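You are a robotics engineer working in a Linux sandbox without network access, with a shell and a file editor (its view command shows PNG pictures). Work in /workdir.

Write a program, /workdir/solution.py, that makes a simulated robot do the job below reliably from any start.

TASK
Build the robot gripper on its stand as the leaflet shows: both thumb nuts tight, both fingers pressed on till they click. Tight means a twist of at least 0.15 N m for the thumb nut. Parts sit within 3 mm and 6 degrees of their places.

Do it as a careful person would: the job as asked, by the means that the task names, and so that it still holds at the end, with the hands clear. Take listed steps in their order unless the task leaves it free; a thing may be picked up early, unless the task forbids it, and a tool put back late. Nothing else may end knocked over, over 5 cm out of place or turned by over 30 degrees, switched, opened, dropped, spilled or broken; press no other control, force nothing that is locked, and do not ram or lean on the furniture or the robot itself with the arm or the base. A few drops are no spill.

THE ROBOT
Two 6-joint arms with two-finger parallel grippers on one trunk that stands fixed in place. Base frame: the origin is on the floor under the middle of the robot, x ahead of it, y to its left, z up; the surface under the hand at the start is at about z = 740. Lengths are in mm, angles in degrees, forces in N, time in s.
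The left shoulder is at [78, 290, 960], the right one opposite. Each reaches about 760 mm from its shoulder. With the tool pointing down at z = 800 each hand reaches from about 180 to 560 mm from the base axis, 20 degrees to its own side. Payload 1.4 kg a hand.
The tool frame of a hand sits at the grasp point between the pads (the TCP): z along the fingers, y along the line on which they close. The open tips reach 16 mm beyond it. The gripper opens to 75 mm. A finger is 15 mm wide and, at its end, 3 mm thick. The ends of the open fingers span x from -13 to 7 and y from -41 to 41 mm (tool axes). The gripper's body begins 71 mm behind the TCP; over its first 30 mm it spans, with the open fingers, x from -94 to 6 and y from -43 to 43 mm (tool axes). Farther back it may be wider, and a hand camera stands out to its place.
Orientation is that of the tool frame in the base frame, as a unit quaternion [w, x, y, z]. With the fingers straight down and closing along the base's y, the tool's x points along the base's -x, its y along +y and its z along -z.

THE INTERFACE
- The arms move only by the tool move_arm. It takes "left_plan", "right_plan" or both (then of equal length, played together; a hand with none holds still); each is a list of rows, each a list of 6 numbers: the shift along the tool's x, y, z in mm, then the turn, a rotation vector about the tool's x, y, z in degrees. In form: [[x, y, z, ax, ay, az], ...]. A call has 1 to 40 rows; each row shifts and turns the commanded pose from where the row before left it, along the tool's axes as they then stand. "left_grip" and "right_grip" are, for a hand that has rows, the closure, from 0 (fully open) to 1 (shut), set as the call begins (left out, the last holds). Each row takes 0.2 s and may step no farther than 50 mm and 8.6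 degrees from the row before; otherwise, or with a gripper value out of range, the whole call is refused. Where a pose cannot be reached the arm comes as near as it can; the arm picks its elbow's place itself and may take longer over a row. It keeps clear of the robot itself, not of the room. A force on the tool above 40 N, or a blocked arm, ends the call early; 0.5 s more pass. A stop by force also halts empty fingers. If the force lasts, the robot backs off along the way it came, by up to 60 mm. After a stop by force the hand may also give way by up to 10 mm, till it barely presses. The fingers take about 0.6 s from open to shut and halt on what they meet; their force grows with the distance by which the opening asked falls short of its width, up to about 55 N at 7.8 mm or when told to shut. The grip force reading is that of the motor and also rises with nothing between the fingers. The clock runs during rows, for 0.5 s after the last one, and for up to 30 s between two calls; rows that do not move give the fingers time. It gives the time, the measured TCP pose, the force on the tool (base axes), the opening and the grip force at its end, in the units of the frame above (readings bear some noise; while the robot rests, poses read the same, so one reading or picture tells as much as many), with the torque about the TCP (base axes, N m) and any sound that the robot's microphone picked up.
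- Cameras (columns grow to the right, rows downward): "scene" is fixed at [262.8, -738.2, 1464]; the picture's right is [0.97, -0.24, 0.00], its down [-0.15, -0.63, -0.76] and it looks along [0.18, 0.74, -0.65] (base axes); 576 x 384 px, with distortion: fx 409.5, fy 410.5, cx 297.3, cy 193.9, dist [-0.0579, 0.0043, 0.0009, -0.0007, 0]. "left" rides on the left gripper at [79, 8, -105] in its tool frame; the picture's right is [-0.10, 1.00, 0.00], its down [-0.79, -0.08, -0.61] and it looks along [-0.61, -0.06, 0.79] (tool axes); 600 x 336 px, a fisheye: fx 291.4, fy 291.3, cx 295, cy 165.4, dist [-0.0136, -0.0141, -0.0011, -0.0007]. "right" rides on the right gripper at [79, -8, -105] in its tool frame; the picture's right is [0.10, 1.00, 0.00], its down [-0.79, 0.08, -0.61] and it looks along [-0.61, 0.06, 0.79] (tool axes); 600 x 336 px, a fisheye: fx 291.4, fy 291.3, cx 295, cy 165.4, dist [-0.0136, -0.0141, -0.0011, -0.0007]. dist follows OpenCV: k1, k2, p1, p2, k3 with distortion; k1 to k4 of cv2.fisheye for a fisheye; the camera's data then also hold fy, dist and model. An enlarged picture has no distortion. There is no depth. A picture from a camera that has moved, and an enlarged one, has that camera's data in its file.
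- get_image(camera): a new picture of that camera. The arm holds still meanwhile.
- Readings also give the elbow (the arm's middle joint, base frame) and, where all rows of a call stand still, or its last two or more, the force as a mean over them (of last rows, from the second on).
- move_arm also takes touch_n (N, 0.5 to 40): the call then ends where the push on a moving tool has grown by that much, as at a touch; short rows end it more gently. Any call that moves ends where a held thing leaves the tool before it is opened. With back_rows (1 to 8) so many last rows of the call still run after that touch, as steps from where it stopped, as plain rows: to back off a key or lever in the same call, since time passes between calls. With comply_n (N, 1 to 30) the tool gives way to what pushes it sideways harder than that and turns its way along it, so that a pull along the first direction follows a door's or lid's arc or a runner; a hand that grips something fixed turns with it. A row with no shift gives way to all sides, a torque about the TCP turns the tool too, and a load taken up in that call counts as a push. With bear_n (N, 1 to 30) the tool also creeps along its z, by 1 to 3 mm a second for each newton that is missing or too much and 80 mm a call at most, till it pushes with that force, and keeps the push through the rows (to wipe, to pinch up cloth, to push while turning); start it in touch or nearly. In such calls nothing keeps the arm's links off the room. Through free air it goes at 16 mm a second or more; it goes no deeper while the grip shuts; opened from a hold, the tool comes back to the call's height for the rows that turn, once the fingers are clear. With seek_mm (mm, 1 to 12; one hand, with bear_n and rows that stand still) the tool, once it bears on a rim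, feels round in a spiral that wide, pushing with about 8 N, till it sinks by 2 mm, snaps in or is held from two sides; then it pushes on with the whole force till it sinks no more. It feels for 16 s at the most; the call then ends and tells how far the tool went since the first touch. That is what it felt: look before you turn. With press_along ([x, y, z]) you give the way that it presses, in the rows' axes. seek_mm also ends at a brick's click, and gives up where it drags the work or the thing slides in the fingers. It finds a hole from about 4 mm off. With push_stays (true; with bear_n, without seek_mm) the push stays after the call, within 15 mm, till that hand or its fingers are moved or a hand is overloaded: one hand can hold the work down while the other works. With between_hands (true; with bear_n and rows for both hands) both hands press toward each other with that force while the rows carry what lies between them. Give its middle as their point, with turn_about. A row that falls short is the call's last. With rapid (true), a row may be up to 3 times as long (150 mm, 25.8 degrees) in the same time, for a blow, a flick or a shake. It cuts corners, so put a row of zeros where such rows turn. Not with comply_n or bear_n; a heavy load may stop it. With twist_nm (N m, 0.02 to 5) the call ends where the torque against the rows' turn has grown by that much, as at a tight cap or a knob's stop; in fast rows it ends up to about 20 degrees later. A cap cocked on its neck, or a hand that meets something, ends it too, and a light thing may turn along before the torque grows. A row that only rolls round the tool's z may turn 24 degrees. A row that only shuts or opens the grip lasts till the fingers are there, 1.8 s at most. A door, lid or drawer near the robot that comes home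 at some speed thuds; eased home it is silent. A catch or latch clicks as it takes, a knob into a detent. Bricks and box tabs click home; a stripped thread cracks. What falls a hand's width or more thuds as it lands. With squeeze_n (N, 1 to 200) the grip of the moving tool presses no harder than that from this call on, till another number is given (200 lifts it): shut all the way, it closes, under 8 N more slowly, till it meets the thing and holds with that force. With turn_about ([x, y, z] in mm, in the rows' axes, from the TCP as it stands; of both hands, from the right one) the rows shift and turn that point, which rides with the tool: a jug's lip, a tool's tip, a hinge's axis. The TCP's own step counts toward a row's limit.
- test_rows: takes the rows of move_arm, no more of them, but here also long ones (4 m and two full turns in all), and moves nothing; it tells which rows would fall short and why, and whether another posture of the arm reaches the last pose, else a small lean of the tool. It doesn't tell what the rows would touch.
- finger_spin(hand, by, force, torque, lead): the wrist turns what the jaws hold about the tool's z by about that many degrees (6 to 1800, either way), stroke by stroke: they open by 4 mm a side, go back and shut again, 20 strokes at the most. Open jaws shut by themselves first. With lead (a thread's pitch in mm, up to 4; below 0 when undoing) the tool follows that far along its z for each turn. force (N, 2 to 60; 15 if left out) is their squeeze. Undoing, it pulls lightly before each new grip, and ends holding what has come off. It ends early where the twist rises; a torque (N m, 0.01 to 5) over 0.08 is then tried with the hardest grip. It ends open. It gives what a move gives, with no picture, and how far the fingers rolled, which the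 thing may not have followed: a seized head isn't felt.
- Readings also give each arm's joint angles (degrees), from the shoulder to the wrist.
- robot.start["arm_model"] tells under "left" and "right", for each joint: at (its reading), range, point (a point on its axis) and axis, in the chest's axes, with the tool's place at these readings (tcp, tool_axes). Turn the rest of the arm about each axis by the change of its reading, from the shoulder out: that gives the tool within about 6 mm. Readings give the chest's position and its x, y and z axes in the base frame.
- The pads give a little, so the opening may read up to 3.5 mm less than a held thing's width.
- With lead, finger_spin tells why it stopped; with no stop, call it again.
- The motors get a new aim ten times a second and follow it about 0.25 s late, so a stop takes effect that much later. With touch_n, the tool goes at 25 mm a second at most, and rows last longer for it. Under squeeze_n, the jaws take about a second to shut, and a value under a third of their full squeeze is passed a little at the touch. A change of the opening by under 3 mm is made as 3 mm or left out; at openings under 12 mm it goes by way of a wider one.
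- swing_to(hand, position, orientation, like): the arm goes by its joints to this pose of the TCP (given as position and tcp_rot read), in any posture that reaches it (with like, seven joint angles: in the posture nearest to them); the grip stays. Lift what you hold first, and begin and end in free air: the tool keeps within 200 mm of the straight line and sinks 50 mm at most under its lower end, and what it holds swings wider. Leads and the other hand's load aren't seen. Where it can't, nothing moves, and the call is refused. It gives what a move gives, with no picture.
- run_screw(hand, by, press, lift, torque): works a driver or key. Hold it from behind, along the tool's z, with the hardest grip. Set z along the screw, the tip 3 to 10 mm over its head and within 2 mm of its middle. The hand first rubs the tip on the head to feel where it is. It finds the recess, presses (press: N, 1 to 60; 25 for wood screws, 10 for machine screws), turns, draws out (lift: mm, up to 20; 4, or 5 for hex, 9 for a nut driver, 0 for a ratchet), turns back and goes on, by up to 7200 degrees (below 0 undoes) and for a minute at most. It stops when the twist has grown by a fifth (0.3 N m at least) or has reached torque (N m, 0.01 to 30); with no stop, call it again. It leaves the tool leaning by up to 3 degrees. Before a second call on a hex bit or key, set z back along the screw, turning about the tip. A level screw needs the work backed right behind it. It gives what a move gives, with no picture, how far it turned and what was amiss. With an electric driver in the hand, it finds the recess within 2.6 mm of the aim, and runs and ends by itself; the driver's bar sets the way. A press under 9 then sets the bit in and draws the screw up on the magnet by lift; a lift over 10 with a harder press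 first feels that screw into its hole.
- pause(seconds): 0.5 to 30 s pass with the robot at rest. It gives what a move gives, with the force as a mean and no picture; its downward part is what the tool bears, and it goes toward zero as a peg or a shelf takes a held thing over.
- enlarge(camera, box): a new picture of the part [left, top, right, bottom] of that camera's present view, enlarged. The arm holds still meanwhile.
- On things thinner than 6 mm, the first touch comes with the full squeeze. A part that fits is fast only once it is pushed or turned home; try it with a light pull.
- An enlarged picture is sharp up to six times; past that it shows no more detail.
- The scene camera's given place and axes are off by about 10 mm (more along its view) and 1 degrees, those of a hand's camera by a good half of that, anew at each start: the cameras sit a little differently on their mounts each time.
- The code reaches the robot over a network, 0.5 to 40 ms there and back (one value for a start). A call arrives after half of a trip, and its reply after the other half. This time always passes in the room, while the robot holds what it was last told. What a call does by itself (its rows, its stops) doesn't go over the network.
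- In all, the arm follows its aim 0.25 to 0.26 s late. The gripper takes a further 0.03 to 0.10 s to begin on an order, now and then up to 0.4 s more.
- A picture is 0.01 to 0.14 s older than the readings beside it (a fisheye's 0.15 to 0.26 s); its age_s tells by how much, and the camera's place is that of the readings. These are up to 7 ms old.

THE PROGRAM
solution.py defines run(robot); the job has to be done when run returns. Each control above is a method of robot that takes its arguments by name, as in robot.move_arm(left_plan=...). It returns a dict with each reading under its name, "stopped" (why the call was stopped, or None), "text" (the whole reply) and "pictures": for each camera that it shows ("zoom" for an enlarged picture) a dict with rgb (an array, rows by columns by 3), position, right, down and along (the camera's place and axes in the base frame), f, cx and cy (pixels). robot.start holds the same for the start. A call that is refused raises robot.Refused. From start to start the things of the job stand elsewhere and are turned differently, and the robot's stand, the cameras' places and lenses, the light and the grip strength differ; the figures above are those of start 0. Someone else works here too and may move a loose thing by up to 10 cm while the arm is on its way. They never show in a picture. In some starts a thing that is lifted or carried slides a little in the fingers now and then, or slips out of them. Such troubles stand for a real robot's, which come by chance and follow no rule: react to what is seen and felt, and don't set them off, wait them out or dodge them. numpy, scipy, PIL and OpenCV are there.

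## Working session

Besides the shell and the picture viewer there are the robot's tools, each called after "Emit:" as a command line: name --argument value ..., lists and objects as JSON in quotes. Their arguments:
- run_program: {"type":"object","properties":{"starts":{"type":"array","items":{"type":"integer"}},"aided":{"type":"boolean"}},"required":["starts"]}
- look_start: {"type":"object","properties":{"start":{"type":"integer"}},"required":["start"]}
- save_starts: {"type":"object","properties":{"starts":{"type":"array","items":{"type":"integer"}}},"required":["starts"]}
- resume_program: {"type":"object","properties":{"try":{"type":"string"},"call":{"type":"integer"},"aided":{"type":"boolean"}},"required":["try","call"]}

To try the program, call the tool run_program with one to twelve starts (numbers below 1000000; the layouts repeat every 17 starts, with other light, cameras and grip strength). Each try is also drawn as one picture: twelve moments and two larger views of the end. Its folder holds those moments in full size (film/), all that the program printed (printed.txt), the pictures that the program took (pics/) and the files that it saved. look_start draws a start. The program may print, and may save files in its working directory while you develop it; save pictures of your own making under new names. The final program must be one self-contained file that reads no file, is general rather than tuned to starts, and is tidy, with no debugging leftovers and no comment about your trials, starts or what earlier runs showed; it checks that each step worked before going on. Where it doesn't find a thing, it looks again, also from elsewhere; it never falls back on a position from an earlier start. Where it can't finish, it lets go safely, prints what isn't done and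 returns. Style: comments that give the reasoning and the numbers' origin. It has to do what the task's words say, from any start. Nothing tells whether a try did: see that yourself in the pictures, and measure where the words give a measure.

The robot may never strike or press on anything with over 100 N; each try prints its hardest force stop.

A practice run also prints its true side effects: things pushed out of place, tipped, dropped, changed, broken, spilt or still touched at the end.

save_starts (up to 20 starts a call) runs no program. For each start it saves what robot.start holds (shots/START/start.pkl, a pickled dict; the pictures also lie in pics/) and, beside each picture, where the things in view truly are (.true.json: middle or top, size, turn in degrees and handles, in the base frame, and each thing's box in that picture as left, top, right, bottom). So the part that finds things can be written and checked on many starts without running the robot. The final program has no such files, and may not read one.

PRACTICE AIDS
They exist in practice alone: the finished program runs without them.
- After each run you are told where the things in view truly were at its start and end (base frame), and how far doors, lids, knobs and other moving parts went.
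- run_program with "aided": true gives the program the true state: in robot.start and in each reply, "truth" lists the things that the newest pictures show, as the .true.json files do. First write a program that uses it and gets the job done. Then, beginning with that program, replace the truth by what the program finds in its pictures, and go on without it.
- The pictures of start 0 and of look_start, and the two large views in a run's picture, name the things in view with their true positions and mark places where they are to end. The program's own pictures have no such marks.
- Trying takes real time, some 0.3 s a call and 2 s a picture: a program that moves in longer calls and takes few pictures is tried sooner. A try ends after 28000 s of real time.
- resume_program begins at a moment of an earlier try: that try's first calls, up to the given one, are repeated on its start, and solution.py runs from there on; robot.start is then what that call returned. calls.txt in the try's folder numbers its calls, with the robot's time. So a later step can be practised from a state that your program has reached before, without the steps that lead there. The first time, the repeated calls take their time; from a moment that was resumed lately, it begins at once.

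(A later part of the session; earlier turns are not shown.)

```bash
cd /workdir; cat dev/plantest.py; echo ------; cat dev/t119.py; echo ------; cat dev/env.py; echo -----; cat dev/devrun.py; nproc; free -g
```

```text
from sv import *
from i_grasp import *
import ck,time,devlog,io
def load_c(d):
    n,c=ck.load(d+'/ck_found.pkl'); c.__class__=Planner; c.placed={}; c.shunned=[]; c.fresh_grip=False; c.front=0.
    for a in c.arms: a.snapped=False
    for t in c.things[1:]:
        rests=[shift(0,0,18)] if t.kind is COVER else [shift(0,0,5.7)] if t.kind in (BOARD,MAST) else t.kind.rests if t.kind else [np.eye(4)]
        r=max(rests,key=lambda r:r[2,:3]@t.pose[2,:3]); W=pose(rot_z(heading(t.pose@inv(r))))@r
        t.pose=shift(*(t.middle()-apply(W,t.model.middle))[:2],c.table)@W
    c.front=min(c.inland(apply(t.pose, t.model.corners)).min() for t in c.things)
    return c
if __name__=='__main__':
  for d in sys.argv[1:]:
    c=load_c(d); t0=time.time(); w=c.walled_in(); print(d,c.stand.pose[:2,3].round(),'walled',w,round(time.time()-t0,1))
    for step in [None]*len(w)+STEPS:
        t0=time.time(); t=c.loose(step.kind)[0] if step else w.pop(); devlog.S.f=io.StringIO()
        try: c.plan(t,step); h,b=devlog.S.path[-1]; l=devlog.S.f.getvalue()[17:-1]
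        except Halt as e: print('  FAIL',t); l=''
        if l and (float(l.split('/')[1].split()[1])>11 or not step): print('  ',l,round(time.time()-t0,1),flush=True)
        if step: t.pose=step.seat(c); t.built=True; c.placed[step]=t
        elif l: t.pose=b.choice(h)[0]
------
from wrap import *
from l_main import *
import io,devlog,time
n,c=ck.load('/workdir/runs/050_start119/ck_8.pkl'); c.__class__=Builder; c.shunned=[]
t=c.loose(COVER)[0]; W=t.pose.copy()
for dx,da in ((0,0),(10,0),(19,8),(0,-15),(0,15),(-20,0),(30,0)):
    t.pose=shift(dx,0,0)@about(W[:3,3],np.array([0,0,0,0,0,da]))@W; devlog.S.f=io.StringIO(); t0=time.time()
    try:
        h,site=c.plan(t,STEPS[8]); part,tool,op=site.choice(h)
        tips=apply(inv(t.pose)@tool,np.array([[6.5,s*28,16] for s in (-1,1)]+[[-5.4,s*28,16] for s in (-1,1)]))
        print(dx,da,devlog.S.f.getvalue()[17:-1],tips[:,2].round(1),site.arm.chain.joints(tool).round(),round(time.time()-t0,1))
    except Stuck: print(dx,da,'stuck')
------
import json,glob,collections,numpy as np
d=collections.defaultdict(dict)
for s in range(17):
    for f in glob.glob('/workdir/shots/%d/pics/*.true.json'%s):
        j=json.load(open(f)); j=j if isinstance(j,list) else j.get('things',j)
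        for t in j:
            p=t['centre']; d[t['name']][(s,round(p[0]),round(p[1]))]=t.get('yaw',np.nan)
for k,v in d.items():
    P=np.array([q[1:] for q in v]); r=np.hypot(P[:,0]-78,np.abs(P[:,1])-290); R=np.hypot(*P.T); a=np.array(list(v.values()),float)
    print('%-16s n=%2d x %d..%d y %d..%d shoulder %d..%d centre %d..%d turn %d..%d'%(k,len(P),P[:,0].min(),P[:,0].max(),P[:,1].min(),P[:,1].max(),r.min(),r.max(),R.min(),R.max(),np.nanmin(a),np.nanmax(a)), np.sort(r)[-4:].round())
-----
from wrap import *
from l_main import *
import json
def snap(c):
    c.table=c.stand.pose[2,3]-FEET
    for t in c.things[1:]:
        rests=[shift(0,0,18)] if t.kind is COVER else [shift(0,0,5.7)] if t.kind in (BOARD,MAST) else t.kind.rests if t.kind else [np.eye(4)]
        r=max(rests,key=lambda r:r[2,:3]@t.pose[2,:3]); W=pose(rot_z(heading(t.pose@inv(r))))@r
        t.pose=shift(*(t.middle()-apply(W,t.model.middle))[:2],c.table)@W
def setup(robot):
    cfg=json.load(open('/workdir/dev/cfg.json'))
    r=Counted(robot)
    if cfg.get('resume'):
        S.n,c=ck.load(cfg['resume'],r)
        c.__class__=Builder
        for k,v in dict(placed={},shunned=[],last_seen=None,fresh_grip=False,doubted=False,fallen=set(),front=-230.).items(): c.__dict__.setdefault(k,v)
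        c.__dict__.setdefault('done',list(c.placed))
        for t in c.things: t.likely=max(t.likely,SURE)
        if 'found' in cfg['resume']: snap(c)
        for a in c.arms: a.__dict__.setdefault('snapped',False); a.__dict__.setdefault('fixed',False); a.__dict__.setdefault('span',0); a.__dict__.setdefault('kick',np.tile([0.12,0,0,-0.1,-0.05,0],(2,1)))
    else:
        c=Builder(r)
        for a in c.arms: a.find_aim()
        c.find_all(); checkpoint(c,'found')
    return c,cfg
def run(robot):
    c=None
    try:
        c,cfg=setup(robot)
        if cfg.get('exp'):
            import exps; return getattr(exps,cfg['exp'])(c,cfg)
        if not c.placed: c.set_aside(); checkpoint(c,'0')
        for k,step in enumerate(STEPS[:cfg['until']]):
            if step not in c.done:
                c.bring(step.kind,step)
                if step.thread: c.fasten(step)
                c.done.append(step)
                checkpoint(c,str(k+1))
        if cfg['until']>=17: c.final_check(); c.withdraw()
    except Exception:
        LOG(traceback.format_exc())
        if c: checkpoint(c,'fail')
    print('done',len(c.done) if c else None)
2
               total        used        free      shared  buff/cache   available
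Mem:               3           0           3           0           0           3
Swap:              0           0           0
```

```bash
cd /workdir; cat src/i_grasp.py src/l_main.py
```

```text
from h_find import *


# ----------------------------------------------------------------------------------------------
# Choosing grips: which arm takes a part how, and whether it has to set it down on the way.
# ----------------------------------------------------------------------------------------------

STANDOFF = 55.0  # the hand stops this far short of a part, to look at it
REGRASP = 7.0  # what setting a part down and taking it anew costs, on the scale of the grips' costs
# Turns of a hand out of true that the closing jaws make good: one jaw raised, more lean, another heading.
SKEWS = np.array(list(product((0, -8, 8, -16, 16), (0, -3.3, 3.3), (0, -10, 10, -20, 20, -28, 28))), float)
LOOSE = RACK, FINGER, PAD, MAST, CAMERA  # these have play in their seats, and give way to a light touch
STACKED = MOTOR, SHELL, DECK, COVER  # these lie flat, but the later steps push them about by some 0.6 mm
CAPS = PAD, CAMERA  # these slip over the tip of a tall part, which a push would rock


class Stuck(Halt):
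    """There is no way on from here that the planner knows."""


class Holds:
    """Ways to hold a part: for each the tool's pose in the part's frame, the width and a cost."""

    def __init__(self, found, taken=False):
        self.found = found
        self.tools, self.widths, self.costs = (np.array(v, float) for v in zip(*found))
        self.corners = np.array([hand_corners(w + 10) for w in self.widths])
        self.taken = np.arange(len(found)) >= len(found) - taken  # the last one may be the grip that a hand has now


def own_depth(model, T, width):
    """How far a hand at T, in a part's frame, keeps off that part; its body has to keep 4 mm more."""
    inside = apply(inv(T), model.skin())
    return min(hand_depth(inside, width).min(), BODY_BULK.depth(inside).min() - 4)


@lru_cache(maxsize=None)
def holds_of(kind):
    found = []
    for axis, width, point, cost in kind.grips:
        for y in (axis, -axis):
            for angle in range(0, 360, 10):
                z = turn(angle * y) @ np.roll(axis, 1)
                R = np.c_[np.cross(y, z), y, z]
                T = pose(R, point - R @ PINCH)
                found.append((T, width, cost))
                # Where the part lies too low for that, the jaws take less of it and keep 2.5 mm off the table.
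                # Of the thin cover that leaves very little.
                for rest in kind.rests:
                    rise = 2.5 - apply(rest @ T, hand_corners(width))[:, 2].min()
                    if 0.7 < rise < 9 and abs(rest[2, :3] @ y) < 0.1 and rest[2, :3] @ z < -0.5:
                        found.append((shift(*rise * rest[2, :3]) @ T, width, cost + 0.2 * rise + 4 * (kind is COVER)))
    # The jaws have to close on the right place even if the hand comes 2 mm too far.
    return Holds([(T, width, cost) for T, width, cost in found if own_depth(kind.model, T @ shift(0, 0, 2), width) > -0.6])


def skewed(tools, widths, skews):
    """Rows of tool poses, each row turned about the jaws' tips by one of the skews. The higher jaw keeps its height."""
    tips = tools @ np.r_[PINCH, 1]
    tips[..., 2] -= np.abs(np.sin(np.radians(skews[:, :1]))) * widths / 2
    facing = spin(2, np.degrees(np.arctan2(-tools[..., 0, 1], tools[..., 1, 1])))
    roll, pitch, yaw = (spin(k, skews[:, k, None]) for k in range(3))
    R = facing @ yaw @ roll @ pitch @ np.swapaxes(facing, -1, -2) @ tools[..., :3, :3]
    return poses(R, tips[..., :3] - R @ PINCH)


class Site:
    """A pose at which an arm is to take or leave a part, with a cost for each hold. The costs come
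    from the reach alone at first; check() adds what the surroundings allow."""

    def __init__(self, room, arm, thing, holds, W, extra=0.0, step=None, skews=SKEWS[:1]):
        self.room, self.arm, self.thing, self.holds, self.step = room, arm, thing, holds, step
        self.parts, self.checked = np.tile(W @ thing.kind.turns, (len(skews), 1, 1)), {}
        skews = np.repeat(skews, len(thing.kind.turns), 0)
        self.skewed = np.hypot(skews[:, 0], skews[:, 2])
        self.tools = self.parts[:, None] @ holds.tools
        if skews.any():
            self.tools = skewed(self.tools, holds.widths, skews)
        floor = (holds.corners @ self.tools[..., 2, :3, None])[..., 0].min(-1) + self.tools[..., 2, 3] - room.table
        rise = np.clip(2.2 - floor, 0, 3.0 * skews.any())
        self.tools[..., 2, 3] += rise
        floor += rise
        usable = (self.tools[..., 2, 2] < -0.15) & (floor > np.where(holds.taken, -10, 1.8))
        tools = self.tools[usable]
        raised, backed = shift(0, 0, step.clear + 8 if step else 30) @ tools, tools @ shift(0, 0, -STANDOFF)
        q = [arm.chain.joints(T) for T in ([tools, raised] if step else [tools, raised, backed])]
        margin = np.min([arm.margin(angles) for angles in q], 0)
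        margin += 2.5 * np.broadcast_to(holds.taken, usable.shape)[usable]
        leaning = np.degrees(np.arccos(np.clip(-tools[:, 2, 2], -1, 1)))
        # The camera sees best from 20 to 60 degrees above a part; from straight above the jaws hide its foot.
        view = np.degrees(np.arcsin(unit(tools[:, :3, :3] @ (arm.mount()[:3, 3] - PINCH))[:, 2]))
        cost = (leaning / 45) ** 2 + (np.maximum(16 - margin, 0) / 7) ** 2 + np.maximum(4 - floor[usable], 0) / 2
        cost += np.maximum(np.abs(view - 40) - 22, 0) / (7 if step else 25) + np.maximum(5 - view, 0) / 4
        if step:
            # A nearly stretched arm makes poor small moves.
            cost += (np.maximum(arm.chain.crank + 32 - q[0][:, 2], 0) / 7) ** 2
            cost += (np.maximum(view - 60, 0) / 8) ** 2 * (thing.kind in CAPS)
        self.table = np.full(usable.shape, np.inf)
        self.table[usable] = np.where(margin > 4, cost, np.inf)
        # The wider a part is, the likelier friction keeps it askew in the jaws.
        self.table += (self.skewed[:, None] / 8) ** 1.5 * np.maximum(holds.widths / 18, 1) + rise + extra
        self.costs = self.table.min(0)

    def check(self, h):
        """Settle the cost of a hold, and the best of the part's equal turns for it."""
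        room, width, best = self.room, self.holds.widths[h], (np.inf, None, None)
        least = 0.3 if self.holds.taken[h] else 2.0
        for s in np.argsort(self.table[:, h]):
            if self.table[s, h] >= best[0]:
                break
            T = self.tools[s, h]
            if self.step:
                way = [shift(0, 0, up) @ T for up in np.arange(self.step.drop(self.holds.tools[h], width), self.step.clear + 8, 15)]
            else:
                way = [T, T @ shift(0, 0, -0.4 * STANDOFF), T @ shift(0, 0, -STANDOFF), shift(0, 0, 15) @ T]
            shut = min([room.hand_gap(W, width, [self.thing], floor=False) for W in way[:None if self.step else 1]], default=0.0)
            for spare, dearer in ((12, 0), (7, 0.7)) if self.step else ((22, 0), (11, 1.0)):
                opening, gap = min(width + spare + self.skewed[s] / 2, OPEN), shut
                if self.skewed[s]:
                    gap = min(gap, own_depth(self.thing.model, inv(self.parts[s]) @ T, opening))
                for W in way:
                    if gap >= least:
                        gap = min(gap, room.hand_gap(W, opening, [self.thing], floor=False))
                cost = self.table[s, h] + dearer + (max(7 - gap, 0) / 3) ** 2
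                if gap >= least and cost < best[0] and room.link_gap(self.arm, self.arm.chain.joints(T)) > 8:
                    best = min(best, (cost + self.blind(s, T), s, opening), key=lambda b: b[0])
        self.costs[h], self.checked[h] = best[0], best[1:]

    def blind(self, s, T):
        """The cost of what other things hide of the part from the hand's camera."""
        skin, up = self.thing.model.skin(), shift(0, 0, self.step.rim + 3 if self.step else 0)
        marks = apply(up @ self.parts[s], skin[::len(skin) // 24])
        eyes = [(up @ T @ shift(0, 0, -back) @ self.arm.mount())[:3, 3] for back in ((0,) if self.step else (0, STANDOFF))]
        return 12 * np.mean([self.room.hidden(eye, marks, [self.thing]).mean() ** 2 for eye in eyes])

    def choice(self, h):
        """The part's pose, the tool's pose and the opening for a checked hold."""
        s, opening = self.checked[h]
        return self.parts[s], self.tools[s, h], opening


class Planner(Finder):
    def __init__(self, robot):
        super().__init__(robot)
        self.placed = {}  # the part that each finished step has put in
        self.shunned = []  # grips that have failed in this step: (arm, tool's pose in the part, whether at the seat)
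        self.fresh_grip = False  # whether the grip that a hand has now is yet to fail

    def free_spots(self, thing):
        """The roomiest place in each of five strips of the table, from right to left."""
        spots = []
        for middle in (-280, -130, 0, 130, 280):
            grid = np.array([(x, middle + y, self.table + 8) for x in range(240, 481, 20) for y in range(-60, 61, 20)])
            room = np.min([bulk_of(t.model).depth(apply(inv(t.pose), grid)) - (50 if t is self.stand else 0)
                           for t in self.standing([thing])]
                          + [wall.depth(grid) - 40 for wall in self.walls] + [self.inland(grid) + 20], 0)
            score = np.minimum(room, thing.model.radius + 60) - 0.1 * norm(grid[:, :2] - [340, middle])
            if room[score.argmax()] > 0.3 * thing.model.radius + 15:
                spots.append(grid[score.argmax()] - [0, 0, 8])
        return spots

    def stopovers(self, thing):
        """Poses in which a part could be set down, with what each costs beyond a plain regrasp."""
        kind, found = thing.kind, []
        for spot in self.free_spots(thing):
            for k, rest in enumerate(kind.rests):
                upright = abs(rest[2, 2]) > 0.99
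                for angle in range(0, (kind.period or 1) if upright else 360, 30):
                    W = pose(rot_z(angle)) @ rest
                    W = shift(*spot) @ shift(*-apply(W, kind.model.middle)[:2]) @ W
                    if self.inland(apply(W, kind.model.corners)).min() > 0 and self.part_gap(kind.model, W, [thing], floor=False) > 15:
                        cost = (k > (kind is FINGER)) + 2.0 * (kind is BOARD) + max(300 - spot[0], 0) / 40
                        found.append((W, cost))
        return found

    def plan(self, thing, step=None):
        """The next leg of the cheapest way to bring a part to its seat, or with no step to a free spot:
        (hold, site), where it is to be taken or, if it is in hand, left. Holds like the shunned ones cost more."""
        holds, holder = holds_of(thing.kind), self.holder(thing)
        if holder:
            holds = Holds(holds.found + [(inv(holder.held[1]), holder.span, 0.0)], taken=True)
        own = np.array([np.where(holds.taken, np.inf, holds.costs)] * 2)

        def site(arm, W, at=None, **more):
            failed = [(thing.kind.turns @ T)[:, None, :3, :3] for one, T, seated in self.shunned if one is arm and seated == bool(at)]
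            alike = sum(np.linalg.norm(holds.tools[:, :3, :3] - R, axis=(2, 3)).min(0) < 0.4 for R in failed)
            extra = (REGRASP + 2 if at else 2.5) * alike * ~(holds.taken & self.fresh_grip)
            return Site(self, arm, thing, holds, W, extra, at, **more)

        starts = None if holder else [site(arm, thing.pose) for arm in self.arms]
        cost, sites = np.inf, [[], []]
        if step:
            sites = [[site(arm, step.seat(self), step)] for arm in self.arms]
            cost, path = self.cheapest(holder, starts, sites, np.zeros(1), own)
        if cost > REGRASP + 4:
            stops = self.stopovers(thing)
            sites = [known + [Site(self, arm, thing, holds, *s) for s in stops] for arm, known in zip(self.arms, sites)]
            final = np.r_[0, np.full(len(stops), np.inf)] if step else np.zeros(len(stops))
            cost, path = self.cheapest(holder, starts, sites, final, own)
            if cost > 2 * REGRASP + 12 and not holder and (thing.kind.period or lean(thing.pose) > 20):
                starts = [site(arm, thing.pose, skews=SKEWS) for arm in self.arms]
                cost, path = self.cheapest(holder, starts, sites, final, own)
        if cost == np.inf:
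            raise Stuck("no grip brings the %s to its place" % thing.kind.name)
        LOG('plan', thing, cost, [(s.arm.side[0], 'seat' if s.step else s.choice(h)[0][:2, 3].round(), int(holds.widths[h]), round(180 - lean(s.choice(h)[1])), s.costs[h]) + (('skew', s.skewed[s.checked[h][0]]) if s.skewed[s.checked[h][0]] else ()) for h, s in path])  # dev
        S.path = path  # dev
        return path[0]

    def cheapest(self, holder, starts, sites, final, own):
        """Shortest path over sites and holds. sites lists the same poses for each arm, and final is 0
        for those where the path may end. The sites on the best path are checked until it stands."""
        between = np.array([[site.costs for site in row] for row in sites]).reshape(2, len(final), own.shape[1])
        for _ in range(3000 if len(final) else 0):
            # With n regrasps left: the cost to come for a part left at each site, and for one in hand.
            onward, ahead = [final], [(between + final[:, None]).min(1)]
            for _ in range(3 if final.max() > 0 else 0):
                onward.append(np.minimum(final, (between + (own + ahead[-1])[:, None]).min((0, 2)) + REGRASP))
                ahead.append((between + onward[-1][:, None]).min(1))
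            if holder:
                total = np.full(own.shape, np.inf)
                total[self.arms.index(holder), -1] = ahead[-1][self.arms.index(holder), -1]
            else:
                total = np.array([site.costs for site in starts]) + own + ahead[-1]
            if total.min() == np.inf:
                break
            a, h = np.unravel_index(total.argmin(), total.shape)
            path = [] if holder else [(a, None, h)]
            for n in reversed(range(len(onward))):
                m = (between[a, :, h] + onward[n]).argmin()
                path.append((a, m, h))
                if final[m] == 0:
                    break
                a, h = np.unravel_index((between[:, m] + own + ahead[n - 1]).argmin(), own.shape)
                path.append((a, m, h))
            legs = [(h, starts[a] if m is None else sites[a][m]) for a, m, h in path]
            if all(h in site.checked for h, site in legs):
                return total.min(), legs
            for (a, m, h), (_, site) in zip(path, legs):
                if h not in site.checked:
                    site.check(h)
                    if m is not None:
                        between[a, m, h] = site.costs[h]
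        return np.inf, None

    def easiest_grip(self, thing, W, holds):
        """The best of some holds on a part at W: (cost, hold, site)."""
        best = np.inf, None, None
        for arm in self.arms:
            site = Site(self, arm, thing, holds, W)
            for h in np.argsort(site.costs + holds.costs):
                if site.costs[h] + holds.costs[h] >= best[0]:
                    break
                site.check(h)
                best = min(best, (site.costs[h] + holds.costs[h], h, site), key=lambda b: b[0])
        return best

    def walled_in(self):
        """Loose parts by the stand that the growing gripper would shut off before their turn."""
        found, things, placed = [], self.things, self.placed
        self.things, self.placed = [t for t in things if t.built or not t.kind], dict(placed)
        for step in (s for s in STEPS if s not in placed):
            near = [t for t in things if t.kind is step.kind and not t.built and norm(t.middle() - self.stand.middle()) < 170]
            found += [t for t in near if t not in found and self.easiest_grip(t, t.pose, holds_of(t.kind))[0] > 6]
            self.placed[step] = Thing(step.kind, step.seat(self))
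            self.things.append(self.placed[step])
        self.things, self.placed = things, placed
        return found


# ----------------------------------------------------------------------------------------------
# The leaflet's steps.
# ----------------------------------------------------------------------------------------------

class Step:
    """Put a part at a place in the stand's frame, or in the frame of the part from an earlier step.

    rim: the height over the seat at which the part meets its guide; play: how far off it may be there.
    clear: the height from which it is lowered straight. flush: it is as wide as what it sits on."""

    def __init__(self, kind, place, rim, play, clear=0.0, flush=False, on=None, thread=0.0):
        self.kind, self.place, self.rim, self.play, self.flush, self.on = kind, place, rim, play, flush, on
        self.clear, self.thread, self.click = max(clear, rim + 10), thread, kind is FINGER
        self.socket = np.array([0, -10.15 * self.click, 0])  # where the part is best pushed

    def seat(self, room):
        return (room.placed[self.on].pose if self.on else room.stand.pose) @ self.place

    def nominal(self, room):
        """The seat, if all that lies under it were exactly in its place."""
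        return (self.on.nominal(room) if self.on else room.stand.pose) @ self.place

    def drop(self, hold, width):
        """The part is let go 2 mm under this height, to slide home by itself: a cap, and a flush part
        in jaws that reach below it. 0 for a part that is pushed home."""
        if self.flush:
            return max(0.0, 2.0 - apply(hold, hand_corners(width))[:, 2].min())
        return 4.0 if self.kind in CAPS else 0.0

    def past(self, drop):
        """Under this height a part is surely in its guide."""
        return max(drop + 1.5, self.rim - (3 if self.kind in CAPS else 4))


HALF = pose(rot_z(180))
MOTOR_STEP = Step(MOTOR, shift(0, 0, 37.6), 10, 0.5, clear=25)
DECK_STEP = Step(DECK, shift(0, 0, 79.9), 35.4, 1.2, flush=True)
RACK_STEPS = [Step(RACK, T @ shift(-16, -17.5, 6), 10.6, 0.6, clear=32, on=DECK_STEP) for T in (np.eye(4), HALF)]
FINGER_STEPS = [Step(FINGER, shift(-5.5, 9.55, 21.5), 12.5, 1.0, on=step) for step in RACK_STEPS]
PAD_STEPS = [Step(PAD, shift(0, 8.46, 43.6), 22.4, 0.7, on=step) for step in FINGER_STEPS]
MAST_STEP = Step(MAST, shift(0, -58, 30.2), 14, 0.7)
STEPS = [MOTOR_STEP,
         Step(CAPACITOR, shift(32, 0, 37.6), 7.8, 0.5, clear=45),
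         Step(BOARD, shift(-32, 0, 37.6), 10.7, 0.5, clear=45),
         Step(SHELL, shift(0, 0, 33.9), 3.7, 1.3, clear=92),
         DECK_STEP,
         Step(PINION, shift(0, 0, 48.3), 9.7, 1.0, on=MOTOR_STEP),
         *RACK_STEPS,
         Step(COVER, shift(0, 0, 96.5), 23.4, 1.0, flush=True),
         *[Step(NUT, shift(x, 0, 108.3), 7, 1.0, thread=6.0) for x in STUDS],
         *FINGER_STEPS,
         *PAD_STEPS,
         MAST_STEP,
         Step(CAMERA, shift(0, 0, 51), 9, 1.0, on=MAST_STEP)]
from k_tilt import *
import sys  # dev


# ----------------------------------------------------------------------------------------------
# The whole job: the steps in their order, and what to do when one of them goes wrong.
# ----------------------------------------------------------------------------------------------

class Builder(Righter):
    def __init__(self, robot):
        super().__init__(robot)
        self.done = []
        self.doubted = False  # whether a part that no grip fits has had its second look in this step

    def search(self, kind, step=None):
        """Look for a part: in its seat if it went missing there, then round its last place, then everywhere."""
        places, near = self.tiles(35), self.last_seen
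        self.last_seen = None
        if near is not None:
            if step and norm((near - step.seat(self)[:3, 3])[:2]) < 40 + kind.model.radius and self.fell_in(step):
                return
            spot = np.r_[near[:2], self.table]
            ring = [spot + rot_z(a) @ [130, 0, 0] for a in (0, 180, 90, 270)]
            places = [spot] + [p for p in ring if self.walls[1].depth(p + [0, 0, 5]) > 0 and p[0] > 180] + sorted(places, key=lambda p: norm(p - spot))
        if not self.survey(places, None, [kind]) and not self.survey(self.tiles(-25), None, [kind]):
            raise Stuck("the %s is nowhere to be seen" % kind.name)

    def fell_in(self, step):
        """Whether a part that went missing over its seat is to be seen in it or on its rim."""
        thing = Thing(step.kind, step.seat(self))
        cameras = self.watch_with_both(thing)
        self.things.append(thing)
        try:
            self.check_seat(cameras, thing, step, step.rim, 0.3)
        except Halt:
            pass
        self.last_seen = None
        return thing in self.things

    def recover(self):
        """Get both hands free, and know their places again."""
        for arm in self.arms:
            if arm.lost_aim:
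                arm.find_aim()
            if arm.held:
                self.check_hold(arm)
            elif arm.opening < 1:
                arm.relax(opening=arm.width + 14)
            if self.gap(arm, arm.joints(), alone=True) < 10:
                self.lift(arm, 25) if arm.held else self.retreat(arm)
            arm.forget_fix()

    def leg(self, thing, step):
        """Take the next leg of a part's way; tells whether it has arrived. A grip that fails is shunned."""
        try:
            h, site = self.plan(thing, step)
        except Stuck:
            if self.holder(thing):
                self.put_away(self.holder(thing))
            if not self.doubted:
                self.doubted = True
                self.lose(thing, "no grip fits the %s as it seems to lie")
            raise
        part, _, opening = site.choice(h)
        arm, carried = site.arm, site.arm.held is not None
        try:
            if not carried:
                self.fetch(thing, h, site)
            elif site.step:
                self.fit_part(arm, step, part, opening)
            else:
                self.set_down(arm, part, opening)
        except Halt:
            self.shunned.append((arm, site.holds.tools[h], bool(site.step)))
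            self.fresh_grip = False
            raise
        for hand in self.arms:
            hand.forget_fix()
        return carried and site.step is step

    def pick(self, kind, step):
        """The part in hand, or else the loose one of a kind that is nearest to the seat."""
        held = [arm.held[0] for arm in self.arms if arm.held]
        return (held + sorted(self.loose(kind), key=lambda t: norm(t.middle() - step.seat(self)[:3, 3])))[0]

    def bring(self, kind, step=None, thing=None):
        """Bring a part of a kind to its seat, or a given one to a free spot, whatever happens on the way."""
        self.shunned, self.doubted, trouble, moved = [], False, None, []
        for _ in range(24):
            try:
                if trouble:
                    trouble = self.recover()
                if self.last_seen is not None or sum(t.kind is kind and not t.built for t in self.things) == 0:
                    self.search(kind, step)
                if step in self.placed or (not step and thing not in self.things):
                    return
                thing = self.pick(kind, step) if step else thing
                if self.leg(thing, step):
                    return
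            except Stuck:
                if not (step and thing and self.make_room(thing, moved)):
                    raise
            except (Halt, self.robot.Refused) as halt:
                LOG('HALT', halt)  # dev
                trouble = halt
        raise Stuck(str(trouble or "the %s never got to its place" % kind.name))

    def make_room(self, thing, moved):
        """Move the nearest loose neighbour of a part that no grip can get at, of those not moved before."""
        near = [t for t in self.standing([thing] + moved) if t.kind and not t.built and t.kind not in (BOARD, MAST, COVER)
                and norm(t.middle() - thing.middle()) < 130 + t.model.radius]
        if near and thing in self.standing():
            moved.append(min(near, key=lambda t: norm(t.middle() - thing.middle()) - t.model.radius))
            self.move_aside(moved[-1])
            return True
        return False

    def move_aside(self, thing):
        try:
            self.bring(thing.kind, thing=thing)
        except Stuck:
            self.let_go()

    def fasten(self, step):
        for attempt in range(4):
            try:
                return self.tighten(step)
            except (Halt, self.robot.Refused):
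                LOG('HALT', sys.exc_info()[1])  # dev
                if attempt == 3:
                    raise
                self.recover()

    def set_aside(self):
        """Take loose parts away from the stand while they can still be reached."""
        for thing in self.walled_in():
            self.move_aside(thing)

    def build(self):
        for arm in self.arms:
            arm.find_aim()
        self.find_all()
        self.set_aside()
        for step in STEPS:
            self.bring(step.kind, step)
            if step.thread:
                self.fasten(step)
            self.done.append(step)
        self.final_check()

    def final_check(self):
        """Right the fingers in turn, till both are found in place. Their racks mesh with one pinion, so work on
        one may stir the other."""
        calm, misses = 0, {}
        for step in PAD_STEPS * 3:
            if calm < 2:
                try:
                    self.recover()
                    misses[step] = self.pad_miss(self.watch_with_both(self.placed[step], 15), step)
                    if norm(misses[step]) > PAD_MISS:
                        calm, misses[step] = 0, self.right_finger(step)
                    calm = calm + 1 if norm(misses[step]) <= PAD_MISS else 0
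                except (Halt, self.robot.Refused):
                    LOG('HALT', sys.exc_info()[1])  # dev
                    calm = 0
        self.done = [step for step in self.done if norm(misses.get(step, np.zeros(2))) < 3]

    def let_go(self):
        """Put a part that is still in hand on the table."""
        for arm in self.arms:
            for _ in range(3):
                try:
                    self.recover()
                    if arm.held:
                        self.leg(arm.held[0], None)
                except (Halt, self.robot.Refused):
                    continue

    def withdraw(self):
        """Leave everything standing, with both hands empty and far from it."""
        self.let_go()
        for arm in self.arms + self.arms[:1]:
            self.park(arm)


def run(robot):
    builder = Builder(robot)
    try:
        builder.build()
    except (Halt, robot.Refused) as halt:
        print("Stopped:", halt)
    finally:
        builder.withdraw()
        left = [step.kind.name for step in STEPS if step not in builder.done]
        print("Not done: " + ", ".join(left) if left else "The gripper is built.")
```

```bash
cd /workdir/dev; PYTHONPATH=. python env.py; cat sv.py | head -20; cat wrap.py; cat ck.py; cat ../src/devlog.py; ls ../runs/050_start114 | head -40
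```

```text
gear motor       n=17 x 244..598 y -232..471 shoulder 210..594 centre 292..653 turn -170..170 [466. 471. 517. 594.]
driver board     n=17 x 437..645 y 117..351 shoulder 360..580 centre 462..676 turn -126..-55 [493. 504. 532. 581.]
capacitor        n=17 x 218..571 y -200..449 shoulder 172..518 centre 288..634 turn -151..166 [434. 465. 500. 519.]
gripper shell    n=17 x 228..693 y 84..507 shoulder 203..615 centre 274..765 turn -160..173 [585. 588. 602. 615.]
guide deck       n=17 x 268..539 y -24..498 shoulder 190..489 centre 311..706 turn -144..150 [385. 390. 466. 490.]
brass pinion     n=17 x 225..573 y -124..498 shoulder 169..535 centre 244..638 turn -167..177 [453. 486. 495. 536.]
slotted cover    n=17 x 413..624 y -455..-186 shoulder 337..547 centre 482..718 turn -121..-60 [519. 523. 527. 548.]
toothed rack     n=34 x 203..631 y -59..600 shoulder 151..573 centre 277..770 turn -143..175 [487. 532. 545. 574.]
finger pad       n=34 x 210..702 y -576..13 shoulder 182..624 centre 261..747 turn -170..153 [503. 520. 550. 625.]
camera mast      n=17 x 440..638 y 70..305 shoulder 371..587 centre 451..647 turn -126..-55 [514. 518. 548. 587.]
wrist camera     n=17 x 202..563 y -511..154 shoulder 131..506 centre 303..613 turn -172..176 [417. 467. 494. 507.]
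thumb nut        n=34 x 234..627 y -511..244 shoulder 207..563 centre 240..680 turn -179..141 [503. 512. 529. 564.]
gripper finger   n=17 x 234..695 y -372..188 shoulder 183..676 centre 241..695 turn -168..178 [468. 565. 624. 676.]
import sys; sys.path[:0]=['/workdir/src','/workdir/dev']
from viz import *
from g_look import *
import json,glob
def load(i):
    d=pickle.load(open(f'/workdir/runs/{"012" if i==10 else "013"}_start{i}/survey.pkl','rb')); pics=[]
    for s in d['shots']:
        p=Picture.__new__(Picture); p.rgb=s['rgb'];p.f=s['f'];p.centre=s['centre'];p.size=np.array(p.rgb.shape[1::-1]);p.pose=s['pose'];p.hand=(hand_model(round(s['width'],1)),inv(s['mount'])); pics.append(p)
    for k in (0,1):
        own=[p for p,s in zip(pics,d['shots']) if s['side']==('left','right')[k]]
        g=np.median([np.median(p.logs[::4,::4].reshape(-1,3),0) for p in own],0)
        for p in own: p.grey=g; p.arm=None
    return pics,d['stand']
def truth(i):
    out={}
    for f in glob.glob(f'/workdir/shots/{i}/pics/*.true.json'):
        for t in json.load(open(f))['things']: out[(t['name'],tuple(t['centre']))]=t
    return list(out.values())
import sys,time,json,traceback; sys.path[:0]=['/workdir/src','/workdir/dev']
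from devlog import *
import ck
class Counted:
    """counts the calls and keeps the robot's time for the log"""
    def __init__(s,r,n=0): s.r=r; s.start=r.start; s.Refused=r.Refused; S.n=n; S.f=open('log.txt','w'); s.truth=r.start.get('truth')
    def __getattr__(s,name):
        f=getattr(s.r,name)
        def g(**k):
            S.n+=1
            out=f(**k); S.t=out.get('t',S.t)
            if out.get('truth'): s.truth=out['truth']
            if out.get('stopped'): LOG('STOP',name,out['stopped'])
            extra=[l for l in out.get('text','').split('\n') if not l.startswith(('t:','left_','right_','chest ','stopped:','left joints allow','right joints allow'))]
            if extra and name!='enlarge': LOG('TEXT',extra)
            return out
        return g
def checkpoint(c,name):
    ck.dump((S.n,c),'ck_%s.pkl'%name,c.robot); LOG('checkpoint',name,'cpu',time.process_time())
"""pickling that keeps the identity of module-level kinds and models"""
import pickle, sys
def table():
    import d_shapes as D
    t={}
    for n,v in vars(D).items():
        if isinstance(v,D.Kind) and n.isupper(): t[n]=v; t.setdefault(n+'.model',v.model)
        elif isinstance(v,D.Model) and n.isupper(): t[n]=v
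    G=sys.modules.get('i_grasp')
    for k,st in enumerate(G.STEPS if G else ()): t['step%d'%k]=st
    return t
def dump(obj,fn,robot=None):
    import d_shapes as D
    ids={id(v):k for k,v in reversed(list(table().items()))}
    class P(pickle.Pickler):
        def persistent_id(self,o):
            if robot is not None and o is robot: return 'robot'
            return ids.get(id(o))
    with open(fn,'wb') as f: P(f).dump(obj)
def load(fn,robot=None):
    t=table(); t['robot']=robot
    class U(pickle.Unpickler):
        def persistent_load(self,k): return t[k]
    with open(fn,'rb') as f: return U(f).load()
import numpy as np, pickle, os
np.set_printoptions(precision=2,suppress=True,linewidth=200)
class S: f=None; t=0; n=0; k=0
def fmt(x):
    if isinstance(x,(float,np.floating)): return '%.2f'%x
    if isinstance(x,(list,tuple)): return '['+' '.join(fmt(v) for v in x)+']'
    return str(x)
def LOG(*a):
    if S.f: print('%4d %6.1f'%(S.n,S.t),*[fmt(x) for x in a],file=S.f,flush=True)
def KEEP(name,picture,solids):
    """store a picture with its fitted models for later viewing"""
    if not S.f: return
    import cv2, ck
    S.k+=1; os.makedirs('k',exist_ok=True)
    d=dict(jpg=cv2.imencode('.jpg',picture.rgb[...,::-1],[1,95])[1],f=picture.f,centre=picture.centre,pose=picture.pose,grey=picture.grey,width=picture.arm.width,mount=picture.arm.mount(),solids=solids)
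    ck.dump(d,'k/%04d_%d_%s.pkl'%(S.n,S.k,name.replace(' ','_')))
def DATA(name,**k):
    if S.f: pickle.dump((name,S.n,S.t,k),open('data.pkl','ab'))
calls.txt
ck_0.pkl
ck_1.pkl
ck_10.pkl
ck_11.pkl
ck_12.pkl
ck_13.pkl
ck_14.pkl
ck_15.pkl
ck_16.pkl
ck_17.pkl
ck_2.pkl
ck_3.pkl
ck_4.pkl
ck_5.pkl
ck_6.pkl
ck_7.pkl
ck_8.pkl
ck_9.pkl
ck_found.pkl
data.pkl
film
film.png
k
log.txt
pics
printed.txt
solution.py
```

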